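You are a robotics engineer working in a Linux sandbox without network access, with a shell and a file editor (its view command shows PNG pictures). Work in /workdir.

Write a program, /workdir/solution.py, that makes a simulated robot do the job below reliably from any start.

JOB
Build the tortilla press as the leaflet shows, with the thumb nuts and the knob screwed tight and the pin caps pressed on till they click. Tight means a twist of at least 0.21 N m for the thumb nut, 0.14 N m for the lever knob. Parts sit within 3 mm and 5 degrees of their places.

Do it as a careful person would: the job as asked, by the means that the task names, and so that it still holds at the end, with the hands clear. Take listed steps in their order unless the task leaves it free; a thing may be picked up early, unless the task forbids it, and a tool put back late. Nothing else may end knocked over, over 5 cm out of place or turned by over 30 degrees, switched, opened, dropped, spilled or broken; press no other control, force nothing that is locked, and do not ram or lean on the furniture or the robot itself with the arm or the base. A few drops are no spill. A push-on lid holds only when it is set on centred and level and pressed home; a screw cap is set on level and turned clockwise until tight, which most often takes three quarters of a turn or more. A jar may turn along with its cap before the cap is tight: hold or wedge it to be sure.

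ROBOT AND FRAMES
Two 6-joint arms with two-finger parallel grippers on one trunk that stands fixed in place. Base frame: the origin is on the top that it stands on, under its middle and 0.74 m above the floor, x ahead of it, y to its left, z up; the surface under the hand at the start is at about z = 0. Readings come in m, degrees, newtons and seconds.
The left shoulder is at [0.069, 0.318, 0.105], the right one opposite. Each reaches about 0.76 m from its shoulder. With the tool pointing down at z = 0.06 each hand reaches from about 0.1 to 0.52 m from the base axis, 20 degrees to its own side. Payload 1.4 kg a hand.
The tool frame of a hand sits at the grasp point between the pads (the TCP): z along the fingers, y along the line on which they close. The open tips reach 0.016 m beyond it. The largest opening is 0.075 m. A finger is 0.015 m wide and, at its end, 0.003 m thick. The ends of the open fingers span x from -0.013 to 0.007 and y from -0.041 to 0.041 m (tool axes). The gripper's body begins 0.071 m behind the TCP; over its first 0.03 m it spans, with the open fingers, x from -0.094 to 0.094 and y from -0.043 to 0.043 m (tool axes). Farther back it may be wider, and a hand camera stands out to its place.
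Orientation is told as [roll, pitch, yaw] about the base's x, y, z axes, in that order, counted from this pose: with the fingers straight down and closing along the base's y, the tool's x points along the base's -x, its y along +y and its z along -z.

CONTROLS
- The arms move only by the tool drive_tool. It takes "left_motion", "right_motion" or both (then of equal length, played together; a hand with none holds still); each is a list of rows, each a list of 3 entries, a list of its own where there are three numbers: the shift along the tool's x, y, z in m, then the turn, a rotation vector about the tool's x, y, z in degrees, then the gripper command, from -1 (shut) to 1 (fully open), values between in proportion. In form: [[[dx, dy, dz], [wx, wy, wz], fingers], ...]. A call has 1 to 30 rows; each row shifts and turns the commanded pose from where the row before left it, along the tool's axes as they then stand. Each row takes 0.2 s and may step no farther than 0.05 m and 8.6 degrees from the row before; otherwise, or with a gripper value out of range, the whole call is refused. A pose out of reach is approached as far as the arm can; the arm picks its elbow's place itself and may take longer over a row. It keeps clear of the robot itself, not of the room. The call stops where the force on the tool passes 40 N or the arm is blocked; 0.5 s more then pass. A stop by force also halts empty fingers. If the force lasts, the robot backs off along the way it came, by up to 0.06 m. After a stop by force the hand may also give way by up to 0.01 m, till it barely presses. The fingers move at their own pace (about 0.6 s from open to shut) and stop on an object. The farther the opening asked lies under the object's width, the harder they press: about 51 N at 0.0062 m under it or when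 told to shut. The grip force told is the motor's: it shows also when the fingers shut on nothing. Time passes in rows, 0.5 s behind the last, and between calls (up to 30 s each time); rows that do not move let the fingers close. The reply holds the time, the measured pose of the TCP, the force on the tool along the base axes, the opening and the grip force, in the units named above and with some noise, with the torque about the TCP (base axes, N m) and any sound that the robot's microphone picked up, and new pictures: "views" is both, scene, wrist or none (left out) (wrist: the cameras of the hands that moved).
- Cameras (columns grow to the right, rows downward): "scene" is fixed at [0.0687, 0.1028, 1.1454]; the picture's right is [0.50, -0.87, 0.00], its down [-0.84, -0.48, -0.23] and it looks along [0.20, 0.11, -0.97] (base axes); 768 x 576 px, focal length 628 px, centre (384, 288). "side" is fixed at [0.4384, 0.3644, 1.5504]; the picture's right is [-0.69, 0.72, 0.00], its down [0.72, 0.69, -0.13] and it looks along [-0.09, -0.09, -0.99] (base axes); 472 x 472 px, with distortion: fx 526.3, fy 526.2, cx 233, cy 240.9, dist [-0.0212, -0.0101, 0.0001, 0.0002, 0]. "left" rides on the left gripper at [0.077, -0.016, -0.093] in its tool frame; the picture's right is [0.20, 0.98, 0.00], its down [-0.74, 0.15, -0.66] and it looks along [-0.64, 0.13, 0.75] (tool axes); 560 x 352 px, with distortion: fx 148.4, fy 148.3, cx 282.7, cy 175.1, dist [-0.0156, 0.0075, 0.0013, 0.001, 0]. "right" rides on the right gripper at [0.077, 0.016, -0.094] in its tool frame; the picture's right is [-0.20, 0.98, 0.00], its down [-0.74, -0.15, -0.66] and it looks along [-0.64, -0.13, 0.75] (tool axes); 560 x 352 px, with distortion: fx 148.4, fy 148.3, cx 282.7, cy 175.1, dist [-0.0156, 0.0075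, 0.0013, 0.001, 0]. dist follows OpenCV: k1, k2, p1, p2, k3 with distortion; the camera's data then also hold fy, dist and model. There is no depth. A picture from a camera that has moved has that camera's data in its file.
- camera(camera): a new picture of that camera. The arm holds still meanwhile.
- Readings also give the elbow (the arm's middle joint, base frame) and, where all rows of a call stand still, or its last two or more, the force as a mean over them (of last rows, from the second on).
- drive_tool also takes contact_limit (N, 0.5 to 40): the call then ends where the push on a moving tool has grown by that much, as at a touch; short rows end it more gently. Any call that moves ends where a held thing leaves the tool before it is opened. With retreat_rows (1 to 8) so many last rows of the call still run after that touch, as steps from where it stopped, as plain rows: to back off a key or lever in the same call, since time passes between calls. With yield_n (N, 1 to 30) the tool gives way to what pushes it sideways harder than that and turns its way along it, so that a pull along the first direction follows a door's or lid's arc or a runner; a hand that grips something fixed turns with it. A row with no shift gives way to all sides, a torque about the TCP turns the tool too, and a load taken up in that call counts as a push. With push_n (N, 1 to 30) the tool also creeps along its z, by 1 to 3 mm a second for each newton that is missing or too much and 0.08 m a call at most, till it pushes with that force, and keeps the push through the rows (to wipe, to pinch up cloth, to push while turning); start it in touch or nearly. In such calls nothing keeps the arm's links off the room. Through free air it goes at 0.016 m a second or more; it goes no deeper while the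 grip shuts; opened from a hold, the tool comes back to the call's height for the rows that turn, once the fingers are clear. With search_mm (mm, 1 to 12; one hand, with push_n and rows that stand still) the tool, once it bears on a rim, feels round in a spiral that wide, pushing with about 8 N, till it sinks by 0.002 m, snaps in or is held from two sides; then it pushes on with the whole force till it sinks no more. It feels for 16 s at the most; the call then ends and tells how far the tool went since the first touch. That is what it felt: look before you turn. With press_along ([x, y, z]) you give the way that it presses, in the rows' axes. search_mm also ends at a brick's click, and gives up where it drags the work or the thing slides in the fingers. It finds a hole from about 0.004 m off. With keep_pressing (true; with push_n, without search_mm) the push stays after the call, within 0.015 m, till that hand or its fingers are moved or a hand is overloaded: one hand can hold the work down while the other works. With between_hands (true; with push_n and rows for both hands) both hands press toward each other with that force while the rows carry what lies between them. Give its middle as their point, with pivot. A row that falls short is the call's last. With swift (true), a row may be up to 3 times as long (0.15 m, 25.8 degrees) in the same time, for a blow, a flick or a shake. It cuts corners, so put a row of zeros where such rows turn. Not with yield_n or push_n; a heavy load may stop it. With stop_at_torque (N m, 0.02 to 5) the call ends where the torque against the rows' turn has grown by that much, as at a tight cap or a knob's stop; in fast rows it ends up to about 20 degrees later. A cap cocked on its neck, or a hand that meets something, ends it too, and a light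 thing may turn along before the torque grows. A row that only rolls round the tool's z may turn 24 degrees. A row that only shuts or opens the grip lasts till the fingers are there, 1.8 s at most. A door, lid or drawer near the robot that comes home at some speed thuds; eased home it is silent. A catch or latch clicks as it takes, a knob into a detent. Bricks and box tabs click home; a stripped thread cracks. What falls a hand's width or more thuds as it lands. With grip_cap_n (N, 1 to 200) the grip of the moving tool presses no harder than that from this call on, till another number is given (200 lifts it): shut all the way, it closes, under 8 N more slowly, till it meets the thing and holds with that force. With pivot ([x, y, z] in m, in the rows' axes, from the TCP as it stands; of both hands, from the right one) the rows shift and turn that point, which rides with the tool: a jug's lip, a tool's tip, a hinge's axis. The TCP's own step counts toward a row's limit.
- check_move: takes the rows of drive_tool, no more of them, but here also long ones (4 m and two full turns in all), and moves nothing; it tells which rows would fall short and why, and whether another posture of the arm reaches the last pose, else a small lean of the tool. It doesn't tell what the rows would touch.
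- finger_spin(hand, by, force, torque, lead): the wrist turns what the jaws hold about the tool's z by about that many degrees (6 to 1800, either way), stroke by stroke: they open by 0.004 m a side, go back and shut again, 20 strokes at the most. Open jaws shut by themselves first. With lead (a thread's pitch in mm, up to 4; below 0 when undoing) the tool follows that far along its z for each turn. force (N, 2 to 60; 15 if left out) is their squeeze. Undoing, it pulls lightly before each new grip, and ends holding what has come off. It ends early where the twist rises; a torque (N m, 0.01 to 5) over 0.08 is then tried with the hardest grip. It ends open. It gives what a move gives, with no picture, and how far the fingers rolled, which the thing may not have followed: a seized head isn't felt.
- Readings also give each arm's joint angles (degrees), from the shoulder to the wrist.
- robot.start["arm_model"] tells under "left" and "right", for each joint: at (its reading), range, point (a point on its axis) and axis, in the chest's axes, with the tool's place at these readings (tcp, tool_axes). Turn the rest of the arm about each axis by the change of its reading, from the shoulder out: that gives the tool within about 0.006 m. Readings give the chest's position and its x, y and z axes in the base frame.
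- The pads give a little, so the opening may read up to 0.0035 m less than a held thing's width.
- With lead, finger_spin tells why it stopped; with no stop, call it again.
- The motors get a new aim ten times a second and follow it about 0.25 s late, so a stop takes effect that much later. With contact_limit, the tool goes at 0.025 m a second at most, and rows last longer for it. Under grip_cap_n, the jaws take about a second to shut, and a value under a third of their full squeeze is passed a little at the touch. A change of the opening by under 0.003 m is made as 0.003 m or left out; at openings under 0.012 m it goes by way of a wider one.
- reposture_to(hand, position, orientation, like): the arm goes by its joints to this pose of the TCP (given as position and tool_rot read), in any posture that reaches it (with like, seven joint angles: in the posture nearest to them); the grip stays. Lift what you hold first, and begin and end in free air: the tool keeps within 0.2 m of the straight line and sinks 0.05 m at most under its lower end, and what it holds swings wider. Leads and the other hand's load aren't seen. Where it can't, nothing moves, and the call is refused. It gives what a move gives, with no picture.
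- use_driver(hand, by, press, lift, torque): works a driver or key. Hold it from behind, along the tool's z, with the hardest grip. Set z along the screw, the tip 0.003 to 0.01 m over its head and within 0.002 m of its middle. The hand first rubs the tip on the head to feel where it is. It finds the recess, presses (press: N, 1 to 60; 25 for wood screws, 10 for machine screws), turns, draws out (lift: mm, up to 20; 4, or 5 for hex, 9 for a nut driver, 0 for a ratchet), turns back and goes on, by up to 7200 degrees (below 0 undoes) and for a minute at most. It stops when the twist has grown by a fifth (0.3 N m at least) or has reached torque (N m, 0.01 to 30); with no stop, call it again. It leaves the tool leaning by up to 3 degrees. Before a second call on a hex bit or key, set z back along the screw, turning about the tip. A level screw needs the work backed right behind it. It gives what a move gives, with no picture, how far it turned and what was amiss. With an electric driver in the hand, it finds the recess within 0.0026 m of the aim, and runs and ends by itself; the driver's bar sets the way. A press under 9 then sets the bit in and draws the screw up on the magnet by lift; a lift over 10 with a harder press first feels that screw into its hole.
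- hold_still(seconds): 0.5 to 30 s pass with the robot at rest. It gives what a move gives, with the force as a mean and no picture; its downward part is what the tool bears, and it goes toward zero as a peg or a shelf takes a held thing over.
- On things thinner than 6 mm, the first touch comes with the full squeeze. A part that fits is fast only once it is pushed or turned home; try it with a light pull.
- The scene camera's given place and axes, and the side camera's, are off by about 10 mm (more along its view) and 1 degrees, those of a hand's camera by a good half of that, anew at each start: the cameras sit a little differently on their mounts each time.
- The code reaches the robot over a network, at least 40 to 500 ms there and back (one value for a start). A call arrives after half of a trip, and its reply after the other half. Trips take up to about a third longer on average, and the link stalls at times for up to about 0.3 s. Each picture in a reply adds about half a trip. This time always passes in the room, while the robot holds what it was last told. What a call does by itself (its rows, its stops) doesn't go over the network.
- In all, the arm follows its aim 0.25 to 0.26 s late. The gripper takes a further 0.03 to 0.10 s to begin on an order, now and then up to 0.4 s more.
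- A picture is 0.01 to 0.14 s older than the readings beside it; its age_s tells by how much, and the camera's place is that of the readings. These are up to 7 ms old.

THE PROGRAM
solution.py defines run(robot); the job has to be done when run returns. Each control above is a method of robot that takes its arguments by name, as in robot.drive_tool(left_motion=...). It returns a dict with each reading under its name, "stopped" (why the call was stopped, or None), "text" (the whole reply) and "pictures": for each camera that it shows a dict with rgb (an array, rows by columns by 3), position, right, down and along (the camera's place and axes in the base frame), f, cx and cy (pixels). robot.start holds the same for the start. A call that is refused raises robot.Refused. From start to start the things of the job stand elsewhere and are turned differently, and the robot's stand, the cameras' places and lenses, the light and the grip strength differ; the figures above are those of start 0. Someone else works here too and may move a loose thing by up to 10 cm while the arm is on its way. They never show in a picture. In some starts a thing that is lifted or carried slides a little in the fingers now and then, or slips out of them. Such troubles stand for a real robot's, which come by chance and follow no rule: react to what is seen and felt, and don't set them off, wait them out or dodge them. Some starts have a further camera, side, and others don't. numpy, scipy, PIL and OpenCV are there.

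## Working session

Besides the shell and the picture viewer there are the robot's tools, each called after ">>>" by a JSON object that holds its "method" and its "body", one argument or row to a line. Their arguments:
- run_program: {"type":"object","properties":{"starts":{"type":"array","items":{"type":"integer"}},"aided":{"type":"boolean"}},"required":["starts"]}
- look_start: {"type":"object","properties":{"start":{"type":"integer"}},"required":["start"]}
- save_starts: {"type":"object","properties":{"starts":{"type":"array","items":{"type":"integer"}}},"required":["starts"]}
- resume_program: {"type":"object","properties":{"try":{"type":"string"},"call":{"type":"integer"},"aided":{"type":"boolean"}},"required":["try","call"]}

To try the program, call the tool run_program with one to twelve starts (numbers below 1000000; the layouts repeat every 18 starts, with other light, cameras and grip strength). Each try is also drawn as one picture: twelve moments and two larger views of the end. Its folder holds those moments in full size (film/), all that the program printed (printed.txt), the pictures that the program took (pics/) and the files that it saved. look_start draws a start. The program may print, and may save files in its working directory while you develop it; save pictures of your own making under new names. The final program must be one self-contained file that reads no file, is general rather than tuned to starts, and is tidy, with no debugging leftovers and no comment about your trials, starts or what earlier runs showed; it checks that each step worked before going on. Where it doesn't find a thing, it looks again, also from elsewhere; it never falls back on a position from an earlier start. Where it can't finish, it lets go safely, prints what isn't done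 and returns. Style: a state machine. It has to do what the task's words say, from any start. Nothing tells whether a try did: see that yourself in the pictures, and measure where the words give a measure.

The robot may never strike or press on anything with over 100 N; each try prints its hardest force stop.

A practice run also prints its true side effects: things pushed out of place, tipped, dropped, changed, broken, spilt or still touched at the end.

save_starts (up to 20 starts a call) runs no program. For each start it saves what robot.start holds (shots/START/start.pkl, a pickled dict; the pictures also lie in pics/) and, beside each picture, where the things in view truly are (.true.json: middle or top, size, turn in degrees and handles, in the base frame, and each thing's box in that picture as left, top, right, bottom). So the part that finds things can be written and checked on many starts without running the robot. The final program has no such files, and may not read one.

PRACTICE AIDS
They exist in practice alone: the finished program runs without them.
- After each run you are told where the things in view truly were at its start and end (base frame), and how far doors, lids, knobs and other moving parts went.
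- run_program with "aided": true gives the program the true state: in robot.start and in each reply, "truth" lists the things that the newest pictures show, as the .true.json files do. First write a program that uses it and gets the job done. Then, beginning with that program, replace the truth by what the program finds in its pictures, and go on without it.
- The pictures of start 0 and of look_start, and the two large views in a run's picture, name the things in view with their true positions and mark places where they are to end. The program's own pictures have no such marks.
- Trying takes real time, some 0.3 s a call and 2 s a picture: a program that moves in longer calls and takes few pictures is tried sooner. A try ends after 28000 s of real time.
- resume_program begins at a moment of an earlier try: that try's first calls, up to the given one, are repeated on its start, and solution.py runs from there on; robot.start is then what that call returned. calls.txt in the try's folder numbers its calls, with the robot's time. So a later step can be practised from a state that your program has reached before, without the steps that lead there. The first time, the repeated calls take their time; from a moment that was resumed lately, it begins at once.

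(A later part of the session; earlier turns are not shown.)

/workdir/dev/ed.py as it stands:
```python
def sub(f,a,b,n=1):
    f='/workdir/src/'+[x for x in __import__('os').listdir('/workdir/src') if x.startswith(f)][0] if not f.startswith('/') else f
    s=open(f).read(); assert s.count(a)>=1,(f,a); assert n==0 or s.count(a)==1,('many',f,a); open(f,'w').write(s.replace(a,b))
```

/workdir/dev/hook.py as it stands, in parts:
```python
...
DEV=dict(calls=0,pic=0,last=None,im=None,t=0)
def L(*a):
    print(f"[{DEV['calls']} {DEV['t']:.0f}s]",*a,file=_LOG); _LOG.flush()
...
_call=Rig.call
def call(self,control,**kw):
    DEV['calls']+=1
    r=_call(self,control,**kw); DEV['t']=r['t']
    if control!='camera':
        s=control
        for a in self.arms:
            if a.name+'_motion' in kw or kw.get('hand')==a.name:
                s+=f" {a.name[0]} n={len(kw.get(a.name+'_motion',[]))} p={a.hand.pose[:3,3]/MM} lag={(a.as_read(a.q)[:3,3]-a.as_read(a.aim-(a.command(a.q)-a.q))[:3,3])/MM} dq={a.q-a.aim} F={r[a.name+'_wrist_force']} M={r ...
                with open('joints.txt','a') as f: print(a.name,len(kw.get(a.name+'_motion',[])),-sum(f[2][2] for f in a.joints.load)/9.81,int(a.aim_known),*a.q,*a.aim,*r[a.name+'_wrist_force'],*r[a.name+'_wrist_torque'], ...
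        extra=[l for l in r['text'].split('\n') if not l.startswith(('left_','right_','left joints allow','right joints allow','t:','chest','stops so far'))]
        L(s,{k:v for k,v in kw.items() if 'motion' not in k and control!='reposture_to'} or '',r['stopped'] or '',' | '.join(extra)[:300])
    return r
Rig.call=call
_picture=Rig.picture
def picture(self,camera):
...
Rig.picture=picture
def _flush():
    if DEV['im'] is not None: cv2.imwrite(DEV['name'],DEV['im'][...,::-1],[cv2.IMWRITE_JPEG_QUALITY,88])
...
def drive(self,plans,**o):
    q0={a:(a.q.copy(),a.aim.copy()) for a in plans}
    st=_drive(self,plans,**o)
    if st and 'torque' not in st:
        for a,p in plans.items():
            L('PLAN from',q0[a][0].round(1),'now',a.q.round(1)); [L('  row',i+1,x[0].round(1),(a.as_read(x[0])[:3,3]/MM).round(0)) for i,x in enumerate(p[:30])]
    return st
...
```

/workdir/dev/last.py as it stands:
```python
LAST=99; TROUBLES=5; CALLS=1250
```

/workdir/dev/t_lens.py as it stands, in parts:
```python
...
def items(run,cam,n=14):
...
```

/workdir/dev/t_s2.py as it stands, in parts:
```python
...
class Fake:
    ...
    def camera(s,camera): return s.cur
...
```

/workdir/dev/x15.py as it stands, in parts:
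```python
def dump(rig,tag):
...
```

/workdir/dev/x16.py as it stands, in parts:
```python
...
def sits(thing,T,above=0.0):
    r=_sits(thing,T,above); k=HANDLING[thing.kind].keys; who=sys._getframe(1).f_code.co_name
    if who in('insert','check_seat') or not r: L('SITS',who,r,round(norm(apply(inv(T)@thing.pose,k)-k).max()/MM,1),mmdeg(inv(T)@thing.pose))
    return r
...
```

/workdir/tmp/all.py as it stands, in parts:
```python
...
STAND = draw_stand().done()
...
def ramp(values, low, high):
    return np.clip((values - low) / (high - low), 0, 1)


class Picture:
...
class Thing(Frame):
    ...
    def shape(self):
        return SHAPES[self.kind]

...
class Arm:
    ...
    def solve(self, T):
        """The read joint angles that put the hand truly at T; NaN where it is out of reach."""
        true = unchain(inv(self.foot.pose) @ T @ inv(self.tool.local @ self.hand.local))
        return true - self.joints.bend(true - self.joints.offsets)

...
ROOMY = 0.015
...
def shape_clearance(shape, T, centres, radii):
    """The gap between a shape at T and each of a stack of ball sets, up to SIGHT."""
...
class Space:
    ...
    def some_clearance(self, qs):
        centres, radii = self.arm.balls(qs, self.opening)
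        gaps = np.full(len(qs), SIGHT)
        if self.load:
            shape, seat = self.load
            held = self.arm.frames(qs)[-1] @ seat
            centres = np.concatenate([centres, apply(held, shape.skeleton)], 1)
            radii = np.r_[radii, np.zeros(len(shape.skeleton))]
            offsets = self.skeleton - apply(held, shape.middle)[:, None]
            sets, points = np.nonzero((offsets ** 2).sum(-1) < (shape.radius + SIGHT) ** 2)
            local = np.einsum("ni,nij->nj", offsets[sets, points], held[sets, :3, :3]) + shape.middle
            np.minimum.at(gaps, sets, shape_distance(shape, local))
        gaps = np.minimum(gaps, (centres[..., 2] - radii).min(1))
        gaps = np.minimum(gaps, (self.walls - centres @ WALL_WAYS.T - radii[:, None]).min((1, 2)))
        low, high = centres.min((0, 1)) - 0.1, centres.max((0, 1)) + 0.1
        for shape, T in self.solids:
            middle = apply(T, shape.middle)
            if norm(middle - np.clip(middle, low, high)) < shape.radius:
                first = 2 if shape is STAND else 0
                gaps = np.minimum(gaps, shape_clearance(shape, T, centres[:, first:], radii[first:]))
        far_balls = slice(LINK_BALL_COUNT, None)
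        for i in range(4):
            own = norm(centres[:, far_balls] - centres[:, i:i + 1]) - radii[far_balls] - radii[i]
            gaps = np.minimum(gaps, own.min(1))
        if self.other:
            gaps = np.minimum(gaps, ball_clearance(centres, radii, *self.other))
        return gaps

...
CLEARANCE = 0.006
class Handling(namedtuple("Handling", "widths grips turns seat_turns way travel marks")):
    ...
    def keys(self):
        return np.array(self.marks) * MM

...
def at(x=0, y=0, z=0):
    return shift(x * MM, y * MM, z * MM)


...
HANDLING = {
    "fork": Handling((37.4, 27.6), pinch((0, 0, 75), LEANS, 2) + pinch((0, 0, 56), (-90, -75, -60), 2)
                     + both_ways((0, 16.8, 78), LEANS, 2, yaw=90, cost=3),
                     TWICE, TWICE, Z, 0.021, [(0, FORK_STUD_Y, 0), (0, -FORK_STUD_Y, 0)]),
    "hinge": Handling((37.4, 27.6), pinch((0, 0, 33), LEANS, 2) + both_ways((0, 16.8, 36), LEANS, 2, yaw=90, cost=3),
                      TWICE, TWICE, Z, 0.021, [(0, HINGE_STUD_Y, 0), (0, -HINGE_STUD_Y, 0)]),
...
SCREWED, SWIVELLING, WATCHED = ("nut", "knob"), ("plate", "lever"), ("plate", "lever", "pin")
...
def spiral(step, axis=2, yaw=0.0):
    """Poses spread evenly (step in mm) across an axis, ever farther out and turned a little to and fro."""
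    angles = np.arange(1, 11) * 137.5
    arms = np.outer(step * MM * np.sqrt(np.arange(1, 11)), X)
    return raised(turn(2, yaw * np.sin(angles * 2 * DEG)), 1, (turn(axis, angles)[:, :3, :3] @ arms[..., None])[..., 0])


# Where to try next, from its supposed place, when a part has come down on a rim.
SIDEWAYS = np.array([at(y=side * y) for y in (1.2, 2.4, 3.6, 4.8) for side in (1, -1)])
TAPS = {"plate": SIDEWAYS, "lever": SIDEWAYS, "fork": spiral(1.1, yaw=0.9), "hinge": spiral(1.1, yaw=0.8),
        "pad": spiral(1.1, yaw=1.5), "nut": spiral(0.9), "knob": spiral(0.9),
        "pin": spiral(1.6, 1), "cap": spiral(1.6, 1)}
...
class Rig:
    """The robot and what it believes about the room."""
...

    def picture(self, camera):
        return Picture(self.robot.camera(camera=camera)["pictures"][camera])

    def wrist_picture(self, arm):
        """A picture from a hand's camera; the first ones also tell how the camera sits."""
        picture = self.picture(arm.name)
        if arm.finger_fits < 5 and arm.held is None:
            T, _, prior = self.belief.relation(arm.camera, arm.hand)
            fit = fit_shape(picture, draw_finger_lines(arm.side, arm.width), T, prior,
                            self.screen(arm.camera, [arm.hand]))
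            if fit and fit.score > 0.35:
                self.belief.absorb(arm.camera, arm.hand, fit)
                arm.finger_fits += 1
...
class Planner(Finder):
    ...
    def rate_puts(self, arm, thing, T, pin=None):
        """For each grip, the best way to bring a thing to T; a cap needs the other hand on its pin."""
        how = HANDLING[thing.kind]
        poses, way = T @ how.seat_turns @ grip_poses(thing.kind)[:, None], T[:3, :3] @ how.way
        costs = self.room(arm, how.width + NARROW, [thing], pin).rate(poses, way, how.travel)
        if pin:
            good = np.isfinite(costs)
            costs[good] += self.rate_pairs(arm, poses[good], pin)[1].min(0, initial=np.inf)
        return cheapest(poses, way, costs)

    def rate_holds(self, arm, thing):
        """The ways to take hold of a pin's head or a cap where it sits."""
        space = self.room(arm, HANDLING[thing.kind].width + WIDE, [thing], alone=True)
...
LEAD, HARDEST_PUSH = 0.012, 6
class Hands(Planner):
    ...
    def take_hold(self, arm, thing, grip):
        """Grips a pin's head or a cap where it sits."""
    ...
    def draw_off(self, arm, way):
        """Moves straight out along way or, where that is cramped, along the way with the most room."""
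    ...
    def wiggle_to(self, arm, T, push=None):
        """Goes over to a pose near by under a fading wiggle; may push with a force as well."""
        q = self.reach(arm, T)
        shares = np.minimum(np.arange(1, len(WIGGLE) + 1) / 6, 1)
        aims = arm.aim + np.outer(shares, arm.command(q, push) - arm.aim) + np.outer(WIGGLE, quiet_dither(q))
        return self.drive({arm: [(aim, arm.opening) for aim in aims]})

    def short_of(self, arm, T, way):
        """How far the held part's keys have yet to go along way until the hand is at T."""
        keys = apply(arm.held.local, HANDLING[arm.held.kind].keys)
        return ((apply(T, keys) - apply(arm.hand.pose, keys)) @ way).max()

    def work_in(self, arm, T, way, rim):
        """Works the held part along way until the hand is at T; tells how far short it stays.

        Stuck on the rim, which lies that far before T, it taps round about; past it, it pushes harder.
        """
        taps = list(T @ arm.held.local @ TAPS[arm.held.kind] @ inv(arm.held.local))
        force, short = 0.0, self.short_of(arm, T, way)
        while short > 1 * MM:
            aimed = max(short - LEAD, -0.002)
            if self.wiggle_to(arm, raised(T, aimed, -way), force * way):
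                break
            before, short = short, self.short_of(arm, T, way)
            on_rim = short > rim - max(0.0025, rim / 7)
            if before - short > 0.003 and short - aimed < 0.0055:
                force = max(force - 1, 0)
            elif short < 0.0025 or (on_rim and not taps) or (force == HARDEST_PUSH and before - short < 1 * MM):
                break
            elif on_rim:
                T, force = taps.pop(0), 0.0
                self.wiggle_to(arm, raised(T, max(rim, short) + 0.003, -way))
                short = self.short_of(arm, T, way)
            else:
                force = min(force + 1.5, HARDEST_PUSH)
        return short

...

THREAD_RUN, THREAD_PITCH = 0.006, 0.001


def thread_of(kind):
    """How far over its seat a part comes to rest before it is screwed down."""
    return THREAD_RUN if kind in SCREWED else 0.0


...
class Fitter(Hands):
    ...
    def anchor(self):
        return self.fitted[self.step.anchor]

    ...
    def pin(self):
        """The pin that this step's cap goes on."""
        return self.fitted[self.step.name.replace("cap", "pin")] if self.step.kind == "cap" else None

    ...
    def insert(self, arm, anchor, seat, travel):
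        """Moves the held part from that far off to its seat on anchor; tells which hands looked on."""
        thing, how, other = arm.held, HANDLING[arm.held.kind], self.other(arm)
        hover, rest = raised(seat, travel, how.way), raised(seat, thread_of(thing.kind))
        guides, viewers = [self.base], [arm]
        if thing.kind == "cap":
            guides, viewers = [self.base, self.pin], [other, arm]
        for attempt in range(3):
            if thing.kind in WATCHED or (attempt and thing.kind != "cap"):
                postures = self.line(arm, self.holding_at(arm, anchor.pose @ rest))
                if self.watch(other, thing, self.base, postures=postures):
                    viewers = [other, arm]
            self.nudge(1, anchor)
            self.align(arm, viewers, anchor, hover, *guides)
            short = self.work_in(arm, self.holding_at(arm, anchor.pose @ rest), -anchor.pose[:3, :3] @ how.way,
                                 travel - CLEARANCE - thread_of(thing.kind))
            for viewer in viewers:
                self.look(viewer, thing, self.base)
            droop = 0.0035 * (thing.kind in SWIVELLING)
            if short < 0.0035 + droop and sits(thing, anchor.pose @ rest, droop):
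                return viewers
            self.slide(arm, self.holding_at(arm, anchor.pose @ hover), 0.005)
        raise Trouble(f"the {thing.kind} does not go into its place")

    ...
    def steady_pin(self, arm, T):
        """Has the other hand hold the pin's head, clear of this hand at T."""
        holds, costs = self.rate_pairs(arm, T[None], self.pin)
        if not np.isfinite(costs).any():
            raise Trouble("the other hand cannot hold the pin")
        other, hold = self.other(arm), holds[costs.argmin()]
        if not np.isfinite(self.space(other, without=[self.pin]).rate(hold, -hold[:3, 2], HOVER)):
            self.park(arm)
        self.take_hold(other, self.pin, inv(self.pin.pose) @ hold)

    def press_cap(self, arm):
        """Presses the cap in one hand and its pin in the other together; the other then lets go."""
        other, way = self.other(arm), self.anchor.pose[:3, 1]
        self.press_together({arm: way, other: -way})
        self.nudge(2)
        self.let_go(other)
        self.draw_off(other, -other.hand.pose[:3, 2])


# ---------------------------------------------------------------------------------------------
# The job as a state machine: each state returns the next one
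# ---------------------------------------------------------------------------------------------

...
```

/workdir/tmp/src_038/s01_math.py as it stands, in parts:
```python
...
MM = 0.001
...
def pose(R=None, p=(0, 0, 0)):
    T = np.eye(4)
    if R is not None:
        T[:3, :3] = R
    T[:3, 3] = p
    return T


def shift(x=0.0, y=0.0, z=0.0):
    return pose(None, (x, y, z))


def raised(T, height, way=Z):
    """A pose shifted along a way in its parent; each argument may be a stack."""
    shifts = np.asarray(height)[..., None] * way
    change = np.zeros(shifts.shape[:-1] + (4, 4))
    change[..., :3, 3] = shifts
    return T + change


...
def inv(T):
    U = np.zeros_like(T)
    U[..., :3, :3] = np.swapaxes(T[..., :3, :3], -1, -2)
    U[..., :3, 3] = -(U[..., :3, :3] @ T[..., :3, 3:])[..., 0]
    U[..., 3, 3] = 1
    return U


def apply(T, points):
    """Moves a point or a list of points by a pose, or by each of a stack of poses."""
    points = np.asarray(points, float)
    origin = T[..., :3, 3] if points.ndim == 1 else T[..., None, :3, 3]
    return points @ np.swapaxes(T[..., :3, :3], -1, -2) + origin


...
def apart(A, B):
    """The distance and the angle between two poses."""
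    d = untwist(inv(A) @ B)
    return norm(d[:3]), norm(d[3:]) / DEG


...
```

>>> {"method": "run_program", "body": {
  "starts": [63,65],
  "aided": true
}}

```text
start 63: the program ran to its end; ended at 145 s after 93 calls; force stops 0; side effects: none; picture: runs/040_start63/film.png
truly, at the start (base frame, m): press base middle [0.329, 0.097, 0.021], turned -89.0 degrees; hinge bracket middle [0.273, 0.461, 0.025], turned 90.0 degrees; lever bracket middle [0.106, -0.127, 0.046], turned -121.0 degrees; pressing plate middle [0.459, 0.493, 0.031], turned -180.0 degrees; pivot pin middle [0.315, 0.292, 0.011], turned 11.0 degrees; wear pad middle [0.351, -0.168, 0.009], turned -59.0 degrees; press lever middle [0.331, -0.368, 0.017], turned 106.0 degrees; pivot pin middle [0.371, 0.27, 0.011], turned 11.0 degrees; thumb nut middle [0.18, 0.288, 0.008], turned 121.0 degrees; thumb nut middle [0.09, 0.124, 0.008], turned 180.0 degrees; thumb nut middle [0.286, -0.248, 0.008], turned 59.0 degrees; thumb nut middle [0.583, -0.231, 0.008], turned 26.0 degrees; pin cap middle [0.246, -0.033, 0.011], turned -11.0 degrees; pin cap middle [0.348, -0.059, 0.011], turned -18.0 degrees; lever knob middle [0.435, -0.175, 0.017], turned 16.0 degrees; pin rest middle [0.339, 0.271, 0.007], turned -112.0 degrees
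truly, at the end (base frame, m): press base middle [0.329, 0.097, 0.021], turned -89.0 degrees; hinge bracket middle [0.273, 0.461, 0.025], turned 90.0 degrees; lever bracket middle [0.106, -0.127, 0.046], turned -121.0 degrees; pressing plate middle [0.459, 0.493, 0.031], turned -180.0 degrees; pivot pin middle [0.315, 0.292, 0.011], turned 11.0 degrees; wear pad middle [0.351, -0.168, 0.009], turned -59.0 degrees; press lever middle [0.331, -0.368, 0.017], turned 106.0 degrees; pivot pin middle [0.371, 0.27, 0.011], turned 11.0 degrees; thumb nut middle [0.18, 0.288, 0.008], turned 121.0 degrees; thumb nut middle [0.09, 0.124, 0.008], turned 180.0 degrees; thumb nut middle [0.286, -0.248, 0.008], turned 59.0 degrees; thumb nut middle [0.583, -0.231, 0.008], turned 26.0 degrees; pin cap middle [0.246, -0.033, 0.011], turned -11.0 degrees; pin cap middle [0.348, -0.059, 0.011], turned -18.0 degrees; lever knob middle [0.435, -0.175, 0.017], turned 16.0 degrees; tortilla press leaflet middle [0.597, 0.151, 0.133], turned -89.0 degrees
at [0.33 0.03 0.11]
['left']
travel [-45.  15.  -1.  55.   0.  -1.] 1.0:[0.2 0.3 0.1] 2.2:[0.2 0.2 0.1] 3.2:[0.2 0.2 0.1] 4.2:[0.2 0.2 0.2]
settle [ 0.3 -0.7 -0.2] [-45.  15.   0.  55.  -0.  -1.] 1.0:[0. 0. 0.] 2.1:[0. 0. 0.] 3.1:[0. 0. 0.]
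settle [-1.   0.6 -1. ] [-45.  15.   1.  54.  -0.  -1.] 1.0:[0.  0.  0.1] 2.2:[ 0.  0. -0.] 3.2:[ 0.  0. -0.]
wiggle [ 0.4 -0.3  0.4] [-45.  15.   3.  52.  -0.  -1.] 1.0:[ 0.3  0.2 -0. ] 2.1:[ 0.3  0.2 -0. ] 3.1:[ 0.3  0.2 -0. ]
at [ 0.37 -0.01  0.13]
['left']
travel [-45.  30. -25.  65.  -0.   0.] 1.0:[-0.1  0.1 -0.1] 2.2:[-0.1  0.1 -0.2] 3.2:[-0.2  0.1 -0.2] 4.3:[-0.2  0.1 -0.2]
settle [0.7 0.1 2.6] [-45.  29. -24.  64.   0.   0.] 1.0:[ 0.  -0.  -0.1] 2.2:[ 0.  -0.  -0.1] 3.1:[ 0.  -0.  -0.1]
settle [-0.5  0.4 -2.8] [-45.  29. -23.  63.   0.   0.] 1.1:[ 0.  -0.   0.1] 2.2:[ 0.  -0.   0.1] 3.2:[ 0.1 -0.   0.1]
wiggle [-0.9  0.1 -0.5] [-45.  29. -20.  61.   0.   0.] 1.0:[-0.2 -0.3  0.6] 2.2:[-0.2 -0.3  0.6] 3.2:[ 0.1 -0.6  1.1]
at [ 0.4  -0.04  0.12]
['left']
travel [-45.  41. -41.  69.  -0.  -0.] 0.9:[0.2 0.2 0.2] 2.1:[0.2 0.2 0.1] 3.1:[0.2 0.2 0.1] 4.1:[0.2 0.3 0.1]
settle [0.7 0.2 2. ] [-45.  41. -40.  68.   0.  -0.] 1.0:[0. 0. 0.] 2.1:[ 0.  -0.1 -0. ] 3.2:[ 0.  -0.1  0.1]
settle [ 0.1 -0.6 -1.9] [-45.  41. -39.  68.  -0.  -0.] 1.0:[-0.   0.1  0. ] 2.1:[-0.   0.1  0. ] 3.2:[-0.   0.1  0. ]
wiggle [-0.1  0.1 -0. ] [-45.  41. -37.  66.  -0.  -0.] 1.0:[0. 0. 0.] 2.1:[0. 0. 0.] 3.2:[0. 0. 0.]
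at [ 0.41 -0.05  0.12]
['left']
travel [-45.  47. -51.  73.   0.  -0.] 1.0:[-0.   0.   0.3] 2.2:[-0.   0.   0.3] 3.2:[-0.   0.   0.3] 4.2:[-0.   0.   0.3]
settle [-0.  -0.1 -0.9] [-45.  47. -50.  72.   0.  -0.] 0.9:[0. 0. 0.] 2.1:[0. 0. 0.] 3.1:[0. 0. 0.]
settle [-1.1  0.5 -0.5] [-45.  46. -47.  71.   0.  -0.] 1.0:[-0.1 -0.  -0.4] 2.2:[-0.1 -0.  -0.4] 3.1:[-0.1 -0.  -0.4]
wiggle [ 0.1 -0.6  1.7] [-45.  45. -44.  68.   0.  -0.] 1.0:[-0.2 -0.3 -0. ] 2.2:[-0.2 -0.2 -0. ] 3.2:[-0.2 -0.2 -0. ]
at [ 0.43 -0.07  0.1 ]
['left']
travel [-45.  53. -58.  73.   0.  -0.] 1.0:[-0.6  0.1 -1.2] 2.1:[-0.6  0.2 -1.3] 3.1:[-0.7  0.2 -1.4] 4.2:[-0.7  0.2 -1.4]
settle [ 0.7 -0.7  0.3] [-45.  52. -56.  72.   0.  -0.] 1.0:[-0.1  0.  -0.3] 2.2:[-0.2  0.1 -0.3] 3.1:[-0.2  0.1 -0.3]
settle [-0.   0.5  1.6] [-45.  51. -53.  70.   0.  -1.] 1.0:[ 0.  -0.   0.2] 2.1:[ 0.1 -0.1  0.2] 3.1:[ 0.1 -0.1  0.2]
wiggle [ 0.5 -0.6  0.7] [-45.  50. -51.  68.   0.  -1.] 1.1:[0. 0. 0.] 2.2:[0. 0. 0.] 3.2:[-0.   0.1  0. ]

start 65: the program ran to its end; ended at 142 s after 93 calls; force stops 0; side effects: none; picture: runs/040_start65/film.png
truly, at the start (base frame, m): press base middle [0.365, 0.155, 0.021], turned -90.0 degrees; hinge bracket middle [0.239, 0.564, 0.025], turned -71.0 degrees; lever bracket middle [0.469, -0.063, 0.046], turned -89.0 degrees; pressing plate middle [0.451, 0.547, 0.031], turned 23.0 degrees; pivot pin middle [0.343, 0.31, 0.011], turned 26.0 degrees; wear pad middle [0.374, -0.074, 0.009], turned 171.0 degrees; press lever middle [0.3, -0.308, 0.017], turned 150.0 degrees; pivot pin middle [0.403, 0.303, 0.011], turned 26.0 degrees; thumb nut middle [0.151, -0.036, 0.008], turned 76.0 degrees; thumb nut middle [0.473, 0.332, 0.008], turned 18.0 degrees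; thumb nut middle [0.147, 0.107, 0.008], turned -30.0 degrees; thumb nut middle [0.093, 0.032, 0.008], turned 145.0 degrees; pin cap middle [0.299, 0.019, 0.011], turned -62.0 degrees; pin cap middle [0.38, 0.01, 0.011], turned -62.0 degrees; lever knob middle [0.181, -0.119, 0.017], turned 178.0 degrees; pin rest middle [0.372, 0.295, 0.007], turned -97.0 degrees
truly, at the end (base frame, m): press base middle [0.365, 0.155, 0.021], turned -90.0 degrees; hinge bracket middle [0.239, 0.564, 0.025], turned -71.0 degrees; lever bracket middle [0.469, -0.063, 0.046], turned -89.0 degrees; pressing plate middle [0.451, 0.547, 0.031], turned 23.0 degrees; pivot pin middle [0.343, 0.31, 0.011], turned 26.0 degrees; wear pad middle [0.374, -0.074, 0.009], turned 171.0 degrees; press lever middle [0.3, -0.308, 0.017], turned 150.0 degrees; pivot pin middle [0.403, 0.303, 0.011], turned 26.0 degrees; thumb nut middle [0.151, -0.036, 0.008], turned 76.0 degrees; thumb nut middle [0.473, 0.332, 0.008], turned 18.0 degrees; thumb nut middle [0.147, 0.107, 0.008], turned -30.0 degrees; thumb nut middle [0.093, 0.032, 0.008], turned 145.0 degrees; pin cap middle [0.299, 0.019, 0.011], turned -62.0 degrees; pin cap middle [0.38, 0.01, 0.011], turned -62.0 degrees; lever knob middle [0.181, -0.119, 0.017], turned 178.0 degrees; tortilla press leaflet middle [0.639, 0.138, 0.133], turned -90.0 degrees
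at [0.33 0.03 0.11]
['left']
travel [-45.  15.  -0.  55.  -0.   0.] 1.0:[-0.7  0.1 -1. ] 2.0:[-0.7  0.1 -1. ] 3.0:[-0.7  0.1 -1. ] 3.9:[-0.7  0.1 -1.1]
settle [-0.3 -0.4  0.2] [-45.  15.   0.  54.  -0.   0.] 1.0:[0. 0. 0.] 2.1:[0. 0. 0.] 3.1:[0. 0. 0.]
settle [-0.2  0.2 -0.3] [-45.  15.   1.  53.  -0.   0.] 1.0:[0. 0. 0.] 2.1:[0. 0. 0.] 3.0:[0. 0. 0.]
wiggle [ 0.9 -0.5  0.6] [-45.  16.   3.  51.  -0.   0.] 1.0:[-0.   0.1  0. ] 2.1:[-0.   0.1 -0.1] 3.0:[-0.   0.1 -0.1]
at [ 0.37 -0.01  0.13]
['left']
travel [-45.  30. -26.  65.   0.  -0.] 1.0:[-0.   0.1  0. ] 2.1:[-0.   0.1  0. ] 3.1:[-0.   0.1  0. ] 4.0:[-0.   0.1  0. ]
settle [ 0.6 -0.5 -0.5] [-45.  30. -25.  64.   0.  -0.] 1.0:[-0.   0.   0.1] 2.1:[-0.   0.   0.1] 3.0:[-0.   0.   0.1]
settle [-0.2  1.1  0. ] [-45.  29. -23.  63.   0.  -0.] 1.0:[-0.  -0.4 -0.6] 2.1:[-0.  -0.4 -0.6] 3.1:[-0.  -0.4 -0.6]
wiggle [-1.3 -0.5 -2. ] [-45.  30. -21.  61.  -0.  -1.] 0.9:[-0.  -0.1 -0.1] 2.0:[-0.  -0.1 -0.1] 3.0:[-0.  -0.1 -0.1]
at [ 0.4  -0.04  0.12]
['left']
travel [-45.  42. -43.  71.  -0.   0.] 0.9:[-0.3 -0.1 -1.1] 2.0:[-0.3 -0.1 -1.2] 3.0:[-0.4 -0.1 -1.2] 4.0:[-0.4 -0.1 -1.2]
settle [-0.7 -1.4  0.5] [-45.  43. -43.  70.  -0.   0.] 1.0:[-0.1  0.  -0.4] 2.1:[-0.1  0.  -0.4] 3.1:[-0.1  0.  -0.4]
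settle [-0.5  0.6 -0.1] [-45.  42. -41.  69.  -0.  -0.] 1.0:[-0.1  0.   0. ] 2.1:[-0.1  0.   0. ] 3.0:[-0.1  0.   0. ]
wiggle [-0.5  0.  -2.5] [-45.  41. -38.  66.  -0.   0.] 1.0:[0.  0.  0.2] 2.1:[0.  0.  0.2] 3.1:[ 0.1 -0.   0.3]
at [ 0.41 -0.05  0.12]
['left']
travel [-45.  48. -53.  75.  -0.   0.] 1.0:[-0.1  0.1 -0.7] 2.1:[-0.2  0.2 -0.8] 3.3:[-0.2  0.2 -0.8] 4.2:[-0.2  0.2 -0.8]
settle [-0.  -0.5 -0.3] [-45.  48. -51.  73.  -0.   1.] 1.1:[0. 0. 0.] 2.2:[0. 0. 0.] 3.1:[0. 0. 0.]
settle [0.6 0.7 1. ] [-45.  47. -49.  72.  -0.   1.] 1.0:[-0.   0.1 -0.1] 2.1:[-0.   0.1 -0.1] 3.0:[-0.   0.1 -0.1]
wiggle [ 0.9 -0.5  1.7] [-45.  46. -47.  70.  -0.   1.] 1.0:[0. 0. 0.] 2.1:[ 0.1 -0.  -0. ] 3.1:[ 0.1 -0.  -0. ]
at [ 0.42 -0.06  0.1 ]
['left']
travel [-45.  54. -61.  77.   0.   0.] 1.0:[-0.4 -0.  -0.7] 2.2:[-0.4 -0.  -0.7] 3.2:[-0.4 -0.  -0.7] 4.1:[-0.4 -0.  -0.7]
settle [-0.5  0.1 -4.4] [-45.  55. -61.  77.  -0.   0.] 1.0:[-0.  -0.   0.5] 2.2:[ 0.  -0.1  0.5] 3.1:[ 0.1 -0.1  0.7]
settle [ 0.5 -1.4  4.4] [-45.  54. -59.  76.   0.   0.] 1.0:[-1.   0.6 -2.8] 2.1:[-1.   0.6 -2.8] 3.0:[-1.   0.6 -2.8]
wiggle [-1.4  1.1 -2.6] [-45.  52. -52.  71.  -0.   0.] 1.0:[-0.   0.  -0.1] 2.1:[-0.   0.  -0.1] 3.0:[0. 0. 0.]
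```

```bash
cd /workdir; for s in 59 62 63 64 65 66 69 70 71; do grep -a -m1 -A1 "grip_cap_n" runs/039_start$s/log.txt | tail -1 | cut -c1-190; done; grep -a "^\[4[345] " runs/039_start62/log.txt | grep -av "  row\|see " | cut -c1-520; ls runs/039_start62 | grep -v "^ov\|^view\|^cp"; ls runs/039_start62/film
```

```text
[46 110s] drive_tool r n=6 p=[ 354.59 -294.07  108.51] lag=[-1.67 -0.46 -3.38] dq=[ 0.05  0.75  1.19  0.04 -0.07  0.04] F=[1.3, 0.5, -4.1] M=[0.01, -0.05, 0.03] w=37.5/60.4   
[43 112s] drive_tool l n=6 p=[ 90.71 116.96 107.53] lag=[ 0.16  1.29 -3.95] dq=[ 0.5   0.76  1.26 -0.96  0.85  0.44] F=[-0.8, -0.1, -11.6] M=[-0.56, 0.07, 0.13] w=37.4/59.0   
[54 142s] drive_tool r n=6 p=[  99.58 -125.78  108.  ] lag=[-0.54  0.6  -4.18] dq=[ 0.11  1.02  1.14 -0.66 -0.03  0.1 ] F=[-0.8, -3.6, -10.7] M=[0.35, -0.1, 0.04] w=37.4/51.1   
[47 112s] drive_tool r n=6 p=[ 298.33 -292.33  109.38] lag=[-1.   -0.95 -1.94] dq=[-0.14  0.7   0.87 -0.7   0.57 -0.02] F=[-0.8, -0.9, -3.8] M=[-0.01, 0.0, 0.0] w=37.4/58.7   
[43 106s] drive_tool l n=7 p=[445.8  -63.73 107.47] lag=[ 2.01 -1.37 -2.62] dq=[ 0.29  1.42  0.89  0.52 -0.91  0.08] F=[-0.8, 1.2, -4.2] M=[-0.04, -0.03, -0.02] w=37.4/57.8   
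[53 151s] drive_tool r n=7 p=[ 444.93 -543.65  113.41] lag=[ 0.08 -0.6   1.28] dq=[0.   0.66 0.85 0.03 0.08 0.01] F=[-2.5, 1.9, -3.8] M=[0.01, -0.05, 0.03] w=37.4/58.2   
[50 125s] drive_tool r n=7 p=[ 443.01 -286.71  108.14] lag=[ 0.35  0.46 -3.02] dq=[ 0.01  1.17  1.11 -0.45  0.61 -0.17] F=[-5.9, -0.8, -4.9] M=[0.03, 0.02, 0.0] w=37.6/53.1   
[58 140s] drive_tool r n=6 p=[ 112.   -119.95  109.92] lag=[-0.6  -0.57 -1.42] dq=[ 0.13  0.68  0.85 -0.54  0.51  0.01] F=[0.7, 0.0, -5.9] M=[0.11, -0.04, 0.04] w=37.4/53.1   
[54 147s] drive_tool l n=7 p=[137.23 -65.13 111.56] lag=[ 0.26 -0.07 -1.54] dq=[-0.12  1.09  0.45 -0.13 -0.68 -0.25] F=[0.2, -0.5, -3.0] M=[-0.05, -0.02, -0.01] w=37.4/54.1   head pan, tilt:
[43 112s] drive_tool l n=6 p=[ 90.71 116.96 107.53] lag=[ 0.16  1.29 -3.95] dq=[ 0.5   0.76  1.26 -0.96  0.85  0.44] F=[-0.8, -0.1, -11.6] M=[-0.56, 0.07, 0.13] w=37.4/59.0   
[44 112s] picture left
[44 112s] STATE fit lever bracket
[45 116s] drive_tool l n=14 p=[ 95.25 117.11 114.49] lag=[-132.06 -130.74   -8.31] dq=[-52.91  -8.71   8.76  -0.49   0.58 -65.83] F=[0.1, -0.6, -2.5] M=[-0.07, -0.05, 0.02] w=37.4/59.3  stopped in row 5 (left hand): the force on the tool passed its limit at 40 N (the readings are from after the stop); the commanded pose is now the measured one stopped in row 5 (left hand): the force on the tool passed its limit at 40 N (the readings are from after the stop); the commanded pose is now the measured one
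[45 116s] PLAN from [-64.3 -18.6  33.8  77.4  -1.  -79. ] now [-64.  -18.5  32.   78.8   0.1 -78.8]
[45 116s] TROUBLE the left arm did not get through: stopped in row 5 (left hand): the force on the tool passed its limit at 40 N (the readings are from after the stop); the commanded pose is now the measured one
[45 116s] STATE recover lever bracket
calls.txt
film
film.png
joints.txt
log.txt
pics
printed.txt
solution.py
00_0s.png
01_247s.png
02_890s.png
03_1420s.png
04_1517s.png
05_1615s.png
06_1706s.png
07_1764s.png
08_1812s.png
09_1862s.png
10_1911s.png
11_1962s.png
```

View /workdir/runs/039_start62/ov0039_560.jpg

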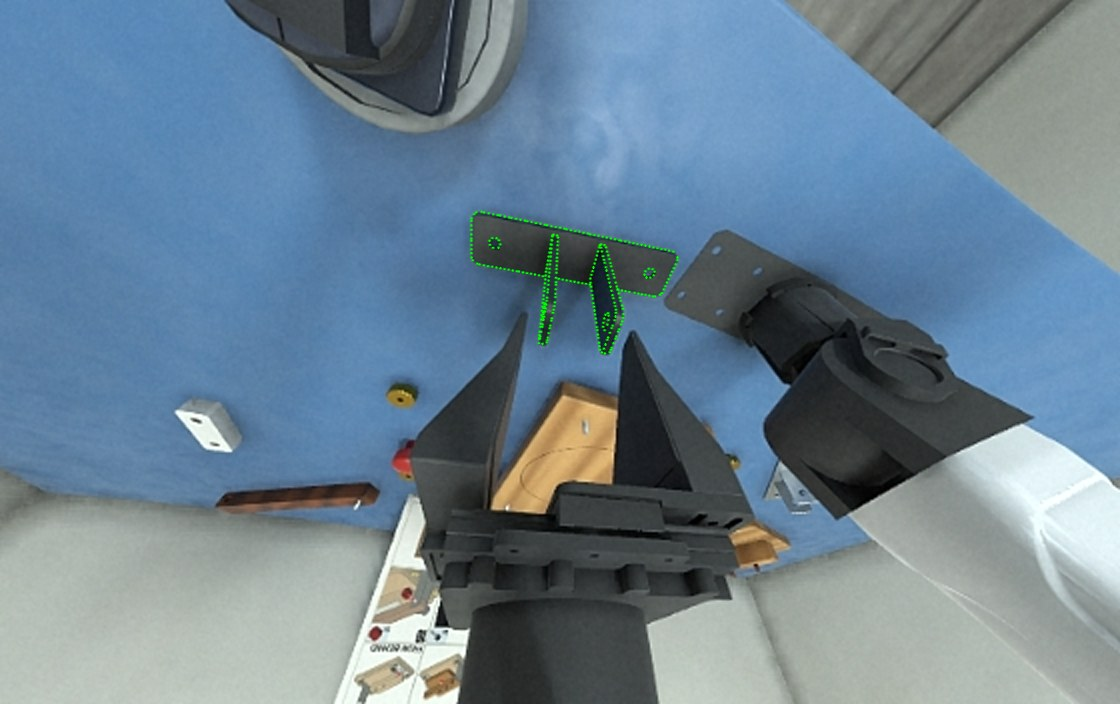

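```bash
cd /workdir/dev; cp -r ../src ../tmp/src_039; cat ed.py; grep -n "def raised" -A6 ../src/s01_math.py; python - <<'E'
from ed import *
sub('s08','''    def picture(self, camera):
        return Picture(self.robot.camera(camera=camera)["pictures"][camera])

    def wrist_picture(self, arm):
        """A picture from a hand's camera; the first ones also tell how the camera sits."""
        picture = self.picture(arm.name)
''','''    def picture(self, camera):
        return Picture(self.robot.camera(camera=camera)["pictures"][camera])

    def wrist_picture(self, arm):
        """A picture from a hand that has come to rest; the first ones also tell how its camera sits."""
        for _ in range(4):
            before = arm.hand.pose
            self.drive({arm: [(arm.aim, arm.opening)]}, views="wrist")
            if apart(before, arm.hand.pose)[0] < 2 * MM:
                break
        picture = Picture(self.reply["pictures"][arm.name])
''')
sub('s06','''            centres = np.concatenate([centres, apply(held, shape.skeleton)], 1)
            radii = np.r_[radii, np.zeros(len(shape.skeleton))]
''','''            load, none = apply(held, shape.skeleton), np.zeros(len(shape.skeleton))
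            centres, radii = np.concatenate([centres, load], 1), np.r_[radii, none]
            gaps = shape_clearance(STAND, np.eye(4), load, none + ROOMY)
''')
sub('s07','''    angles = np.arange(1, 11) * 137.5
    arms = np.outer(step * MM * np.sqrt(np.arange(1, 11)), X)''','''    angles = np.arange(11) * 137.5
    arms = np.outer(step * MM * np.sqrt(np.arange(11)), X)''')
sub('s07','''SIDEWAYS = np.array([at(y=side * y) for y in (1.2, 2.4, 3.6, 4.8) for side in (1, -1)])''','''SIDEWAYS = np.array([at(y=1.2 * step) for step in (0, 1, -1, 2, -2, 3, -3, 4, -4)])''')
sub('s10','''        if pin:
            good = np.isfinite(costs)
            costs[good] += self.rate_pairs''','''        good = np.isfinite(costs)
        if thing.kind in SWIVELLING:
            elbows = np.minimum(*(arm.solve(raised(poses[good], height))[:, 2] for height in (0, how.travel)))
            costs[good] += 8 * ramp(elbows, -35, -62) ** 2
        if pin:
            costs[good] += self.rate_pairs''')
sub('s10','''        """For each grip, the best way to bring a thing to T; a cap needs the other hand on its pin."""''','''        """For each grip, the best way to bring a thing to T.

        A close fit needs a bent elbow, and a cap the other hand on its pin.
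        """''')
sub('s11','''        Stuck on the rim, which lies that far before T, it taps round about; past it, it pushes harder.
        """
        taps = list(T @ arm.held.local @ TAPS[arm.held.kind] @ inv(arm.held.local))
        force, short = 0.0, self.short_of(arm, T, way)
        while short > 1 * MM:
            aimed = max(short - LEAD, -0.002)
            if self.wiggle_to(arm, raised(T, aimed, -way), force * way):
                break
            before, short = short, self.short_of(arm, T, way)
''','''        Stuck on the rim, which lies that far before T, it taps round about; past it, it pushes harder.
        What the other hand gives way, if it holds the counterpart, is not counted as gained.
        """
        other, key = self.other(arm), apply(arm.held.local, HANDLING[arm.held.kind].keys[0])
        taps, stood = list(T @ arm.held.local @ TAPS[arm.held.kind] @ inv(arm.held.local)), other.hand.pose

        def still_to_go():
            return self.short_of(arm, T, way) + (other.hand.pose - stood)[:3, 3] @ way

        force, short = 0.0, still_to_go()
        while short > 1 * MM:
            aimed = max(short - LEAD, -0.002)
            if self.wiggle_to(arm, raised(T, aimed, -way), force * way):
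                break
            before, short = short, still_to_go()
''')
sub('s11','''                T, force = taps.pop(0), 0.0
                self.wiggle_to(arm, raised(T, max(rim, short) + 0.003, -way))
                short = self.short_of(arm, T, way)
''','''                lag = apply(T, key) - apply(arm.hand.pose, key)
                T, force = raised(taps.pop(0), 0.6, np.clip(lag - way * (lag @ way), -0.003, 0.003)), 0.0
                self.wiggle_to(arm, raised(T, max(rim, short) + 0.003, -way))
                short = still_to_go()
''')
sub('s12','''THREAD_RUN, THREAD_PITCH = 0.006, 0.001
''','''THREAD_RUN, THREAD_PITCH = 0.006, 0.001
SNAP_RUN, PIN_PLAY = 0.0036, 0.0026
''')
sub('s12','''        hover, rest = raised(seat, travel, how.way), raised(seat, thread_of(thing.kind))
        guides, viewers = [self.base], [arm]
        if thing.kind == "cap":
            guides, viewers = [self.base, self.pin], [other, arm]
''','''        run, guides, viewers = thread_of(thing.kind), [self.base], [arm]
        if thing.kind == "cap":
            run, guides, viewers = SNAP_RUN, [self.base, self.pin], [other, arm]
        hover, rest = raised(seat, travel, how.way), raised(seat, run, how.way)
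''')
sub('s12','''                                 travel - CLEARANCE - thread_of(thing.kind))
            for viewer in viewers:''','''                                 travel - CLEARANCE - run)
            if short < 0.0035 and how.way is not Z:
                return viewers
            for viewer in viewers:''')
sub('s12','''        """Has the other hand hold the pin's head, clear of this hand at T."""''','''        """Has the other hand hold the pin's head against the bracket, clear of this hand at T."""''')
sub('s12','''        self.take_hold(other, self.pin, inv(self.pin.pose) @ hold)
''','''        self.take_hold(other, self.pin, inv(self.pin.pose) @ hold)
        way = -self.anchor.pose[:3, 1]
        self.wiggle_to(other, raised(other.hand.pose, 0.002, way), 3.5 * way)
''')
sub('s12','''        """Presses the cap in one hand and its pin in the other together; the other then lets go."""''','''        """Presses the cap and its pin together, lets go of the pin and sets the cap against the bracket."""''')
sub('s12','''        self.draw_off(other, -other.hand.pose[:3, 2])

''','''        self.draw_off(other, -other.hand.pose[:3, 2])
        if self.snaps:
            self.wiggle_to(arm, raised(arm.hand.pose, PIN_PLAY, way), 2 * way)
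            self.pin.local = self.pin.local @ shift(y=PIN_PLAY)

''')
# dev hook: log wrist views from drive replies
s=open('hook.py').read()
a=s.index("_picture=Rig.picture"); b=s.index("def _flush")
s=s[:a]+'''def _save_view(self,camera,r):
    with open(f"view{DEV['calls']:04d}.pkl",'wb') as f: pickle.dump(dict(camera=camera,data={k:v for k,v in r['pictures'][camera].items() if k!='rgb'},truth=r.get('truth'),arms={a.name:(a.q,a.width,a.camera.pose,a.hand.pose,a.held and self.things.index(a.held)) for a in self.arms},things=[(t.kind,t.pose,t.parent is not None) for t in self.things]),f)
    DEV['truth']=r.get('truth')
def picture(self,camera):
    DEV['calls']+=1; r=self.robot.camera(camera=camera); _save_view(self,camera,r); return Picture(r['pictures'][camera])
Rig.picture=picture
'''+s[b:]
s=s.replace('''    r=_call(self,control,**kw); DEV['t']=r['t']
    if control!='camera':''','''    p0=[a.hand.pose for a in self.arms]; r=_call(self,control,**kw); DEV['t']=r['t']
    if 'views' in kw:
        i=int('right_motion' in kw); a=self.arms[i]; _save_view(self,a.name,r); L('picture',a.name,f'crept {apart(p0[i],a.hand.pose)[0]/MM:.1f}',r['stopped'] or '')
    else:''')
open('hook.py','w').write(s)
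E
cat replay.py; bash build.sh last.py x16.py
```

```text
def sub(f,a,b,n=1):
    f='/workdir/src/'+[x for x in __import__('os').listdir('/workdir/src') if x.startswith(f)][0] if not f.startswith('/') else f
    s=open(f).read(); assert s.count(a)>=1,(f,a); assert n==0 or s.count(a)==1,('many',f,a); open(f,'w').write(s.replace(a,b))
59:def raised(T, height, way=Z):
60-    """A pose shifted along a way in its parent; each argument may be a stack."""
61-    shifts = np.asarray(height)[..., None] * way
62-    change = np.zeros(shifts.shape[:-1] + (4, 4))
63-    change[..., :3, 3] = shifts
64-    return T + change
65-
from t_s2 import *
def views(run):
    vs=sorted(glob.glob(f'/workdir/runs/{run}/view*.pkl'))
    fs=sorted((f for f in glob.glob(f'/workdir/runs/{run}/pics/*.png') if '/000_' not in f),key=lambda f:int(os.path.basename(f).split('_')[0]))
    return {int(v[-8:-4]):(v,f) for v,f in zip(vs,fs)}
def load_view(vf):
    v=pickle.load(open(vf[0],'rb')); d=dict(v['data']); d['rgb']=cv2.imread(vf[1])[...,::-1].copy(); return v,Picture(d)
def load_cp(run,call):
    class U(pickle.Unpickler):
        def persistent_load(s,i): return Fake(None) if i=='robot' else globals()[i[6:]]
    f=[f for f in sorted(glob.glob(f'/workdir/runs/{run}/cp*.pkl')) if int(os.path.basename(f)[2:6])<=call][-1]
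    return U(open(f,'rb')).load()[1]
def rig_at(run,call,vs=None):
    "the last checkpoint before a view, with arms and things set as they were at that view"
    vs=vs or views(run); call=max(c for c in vs if c<=call); v,p=load_view(vs[call]); job=load_cp(run,call)
    pool=job.things+job.missing; job.things=[]
    for k,T,fitted in v['things']:
        t=min((t for t in pool if t.kind==k),key=lambda t:norm(t.pose[:3,3]-T[:3,3])); pool.remove(t); job.things.append(t); t.want=T
    job.missing=pool
    for a in job.arms:
        q,a.width,C,H,held=v['arms'][a.name]; a.joints.move_to(q); a.aim=q; a.opening=a.width; a.hand.local=inv(a.tool.pose)@H; a.camera.local=inv(H)@C
        a.held=None if held is None else job.things[held]
        if a.held: a.held.parent=a.hand
    for t in sorted(job.things,key=lambda t:t.parent is not None): t.local=t.want if t.parent is None else inv(t.parent.pose)@t.want
    return job,v,p
2975 solution.py
```

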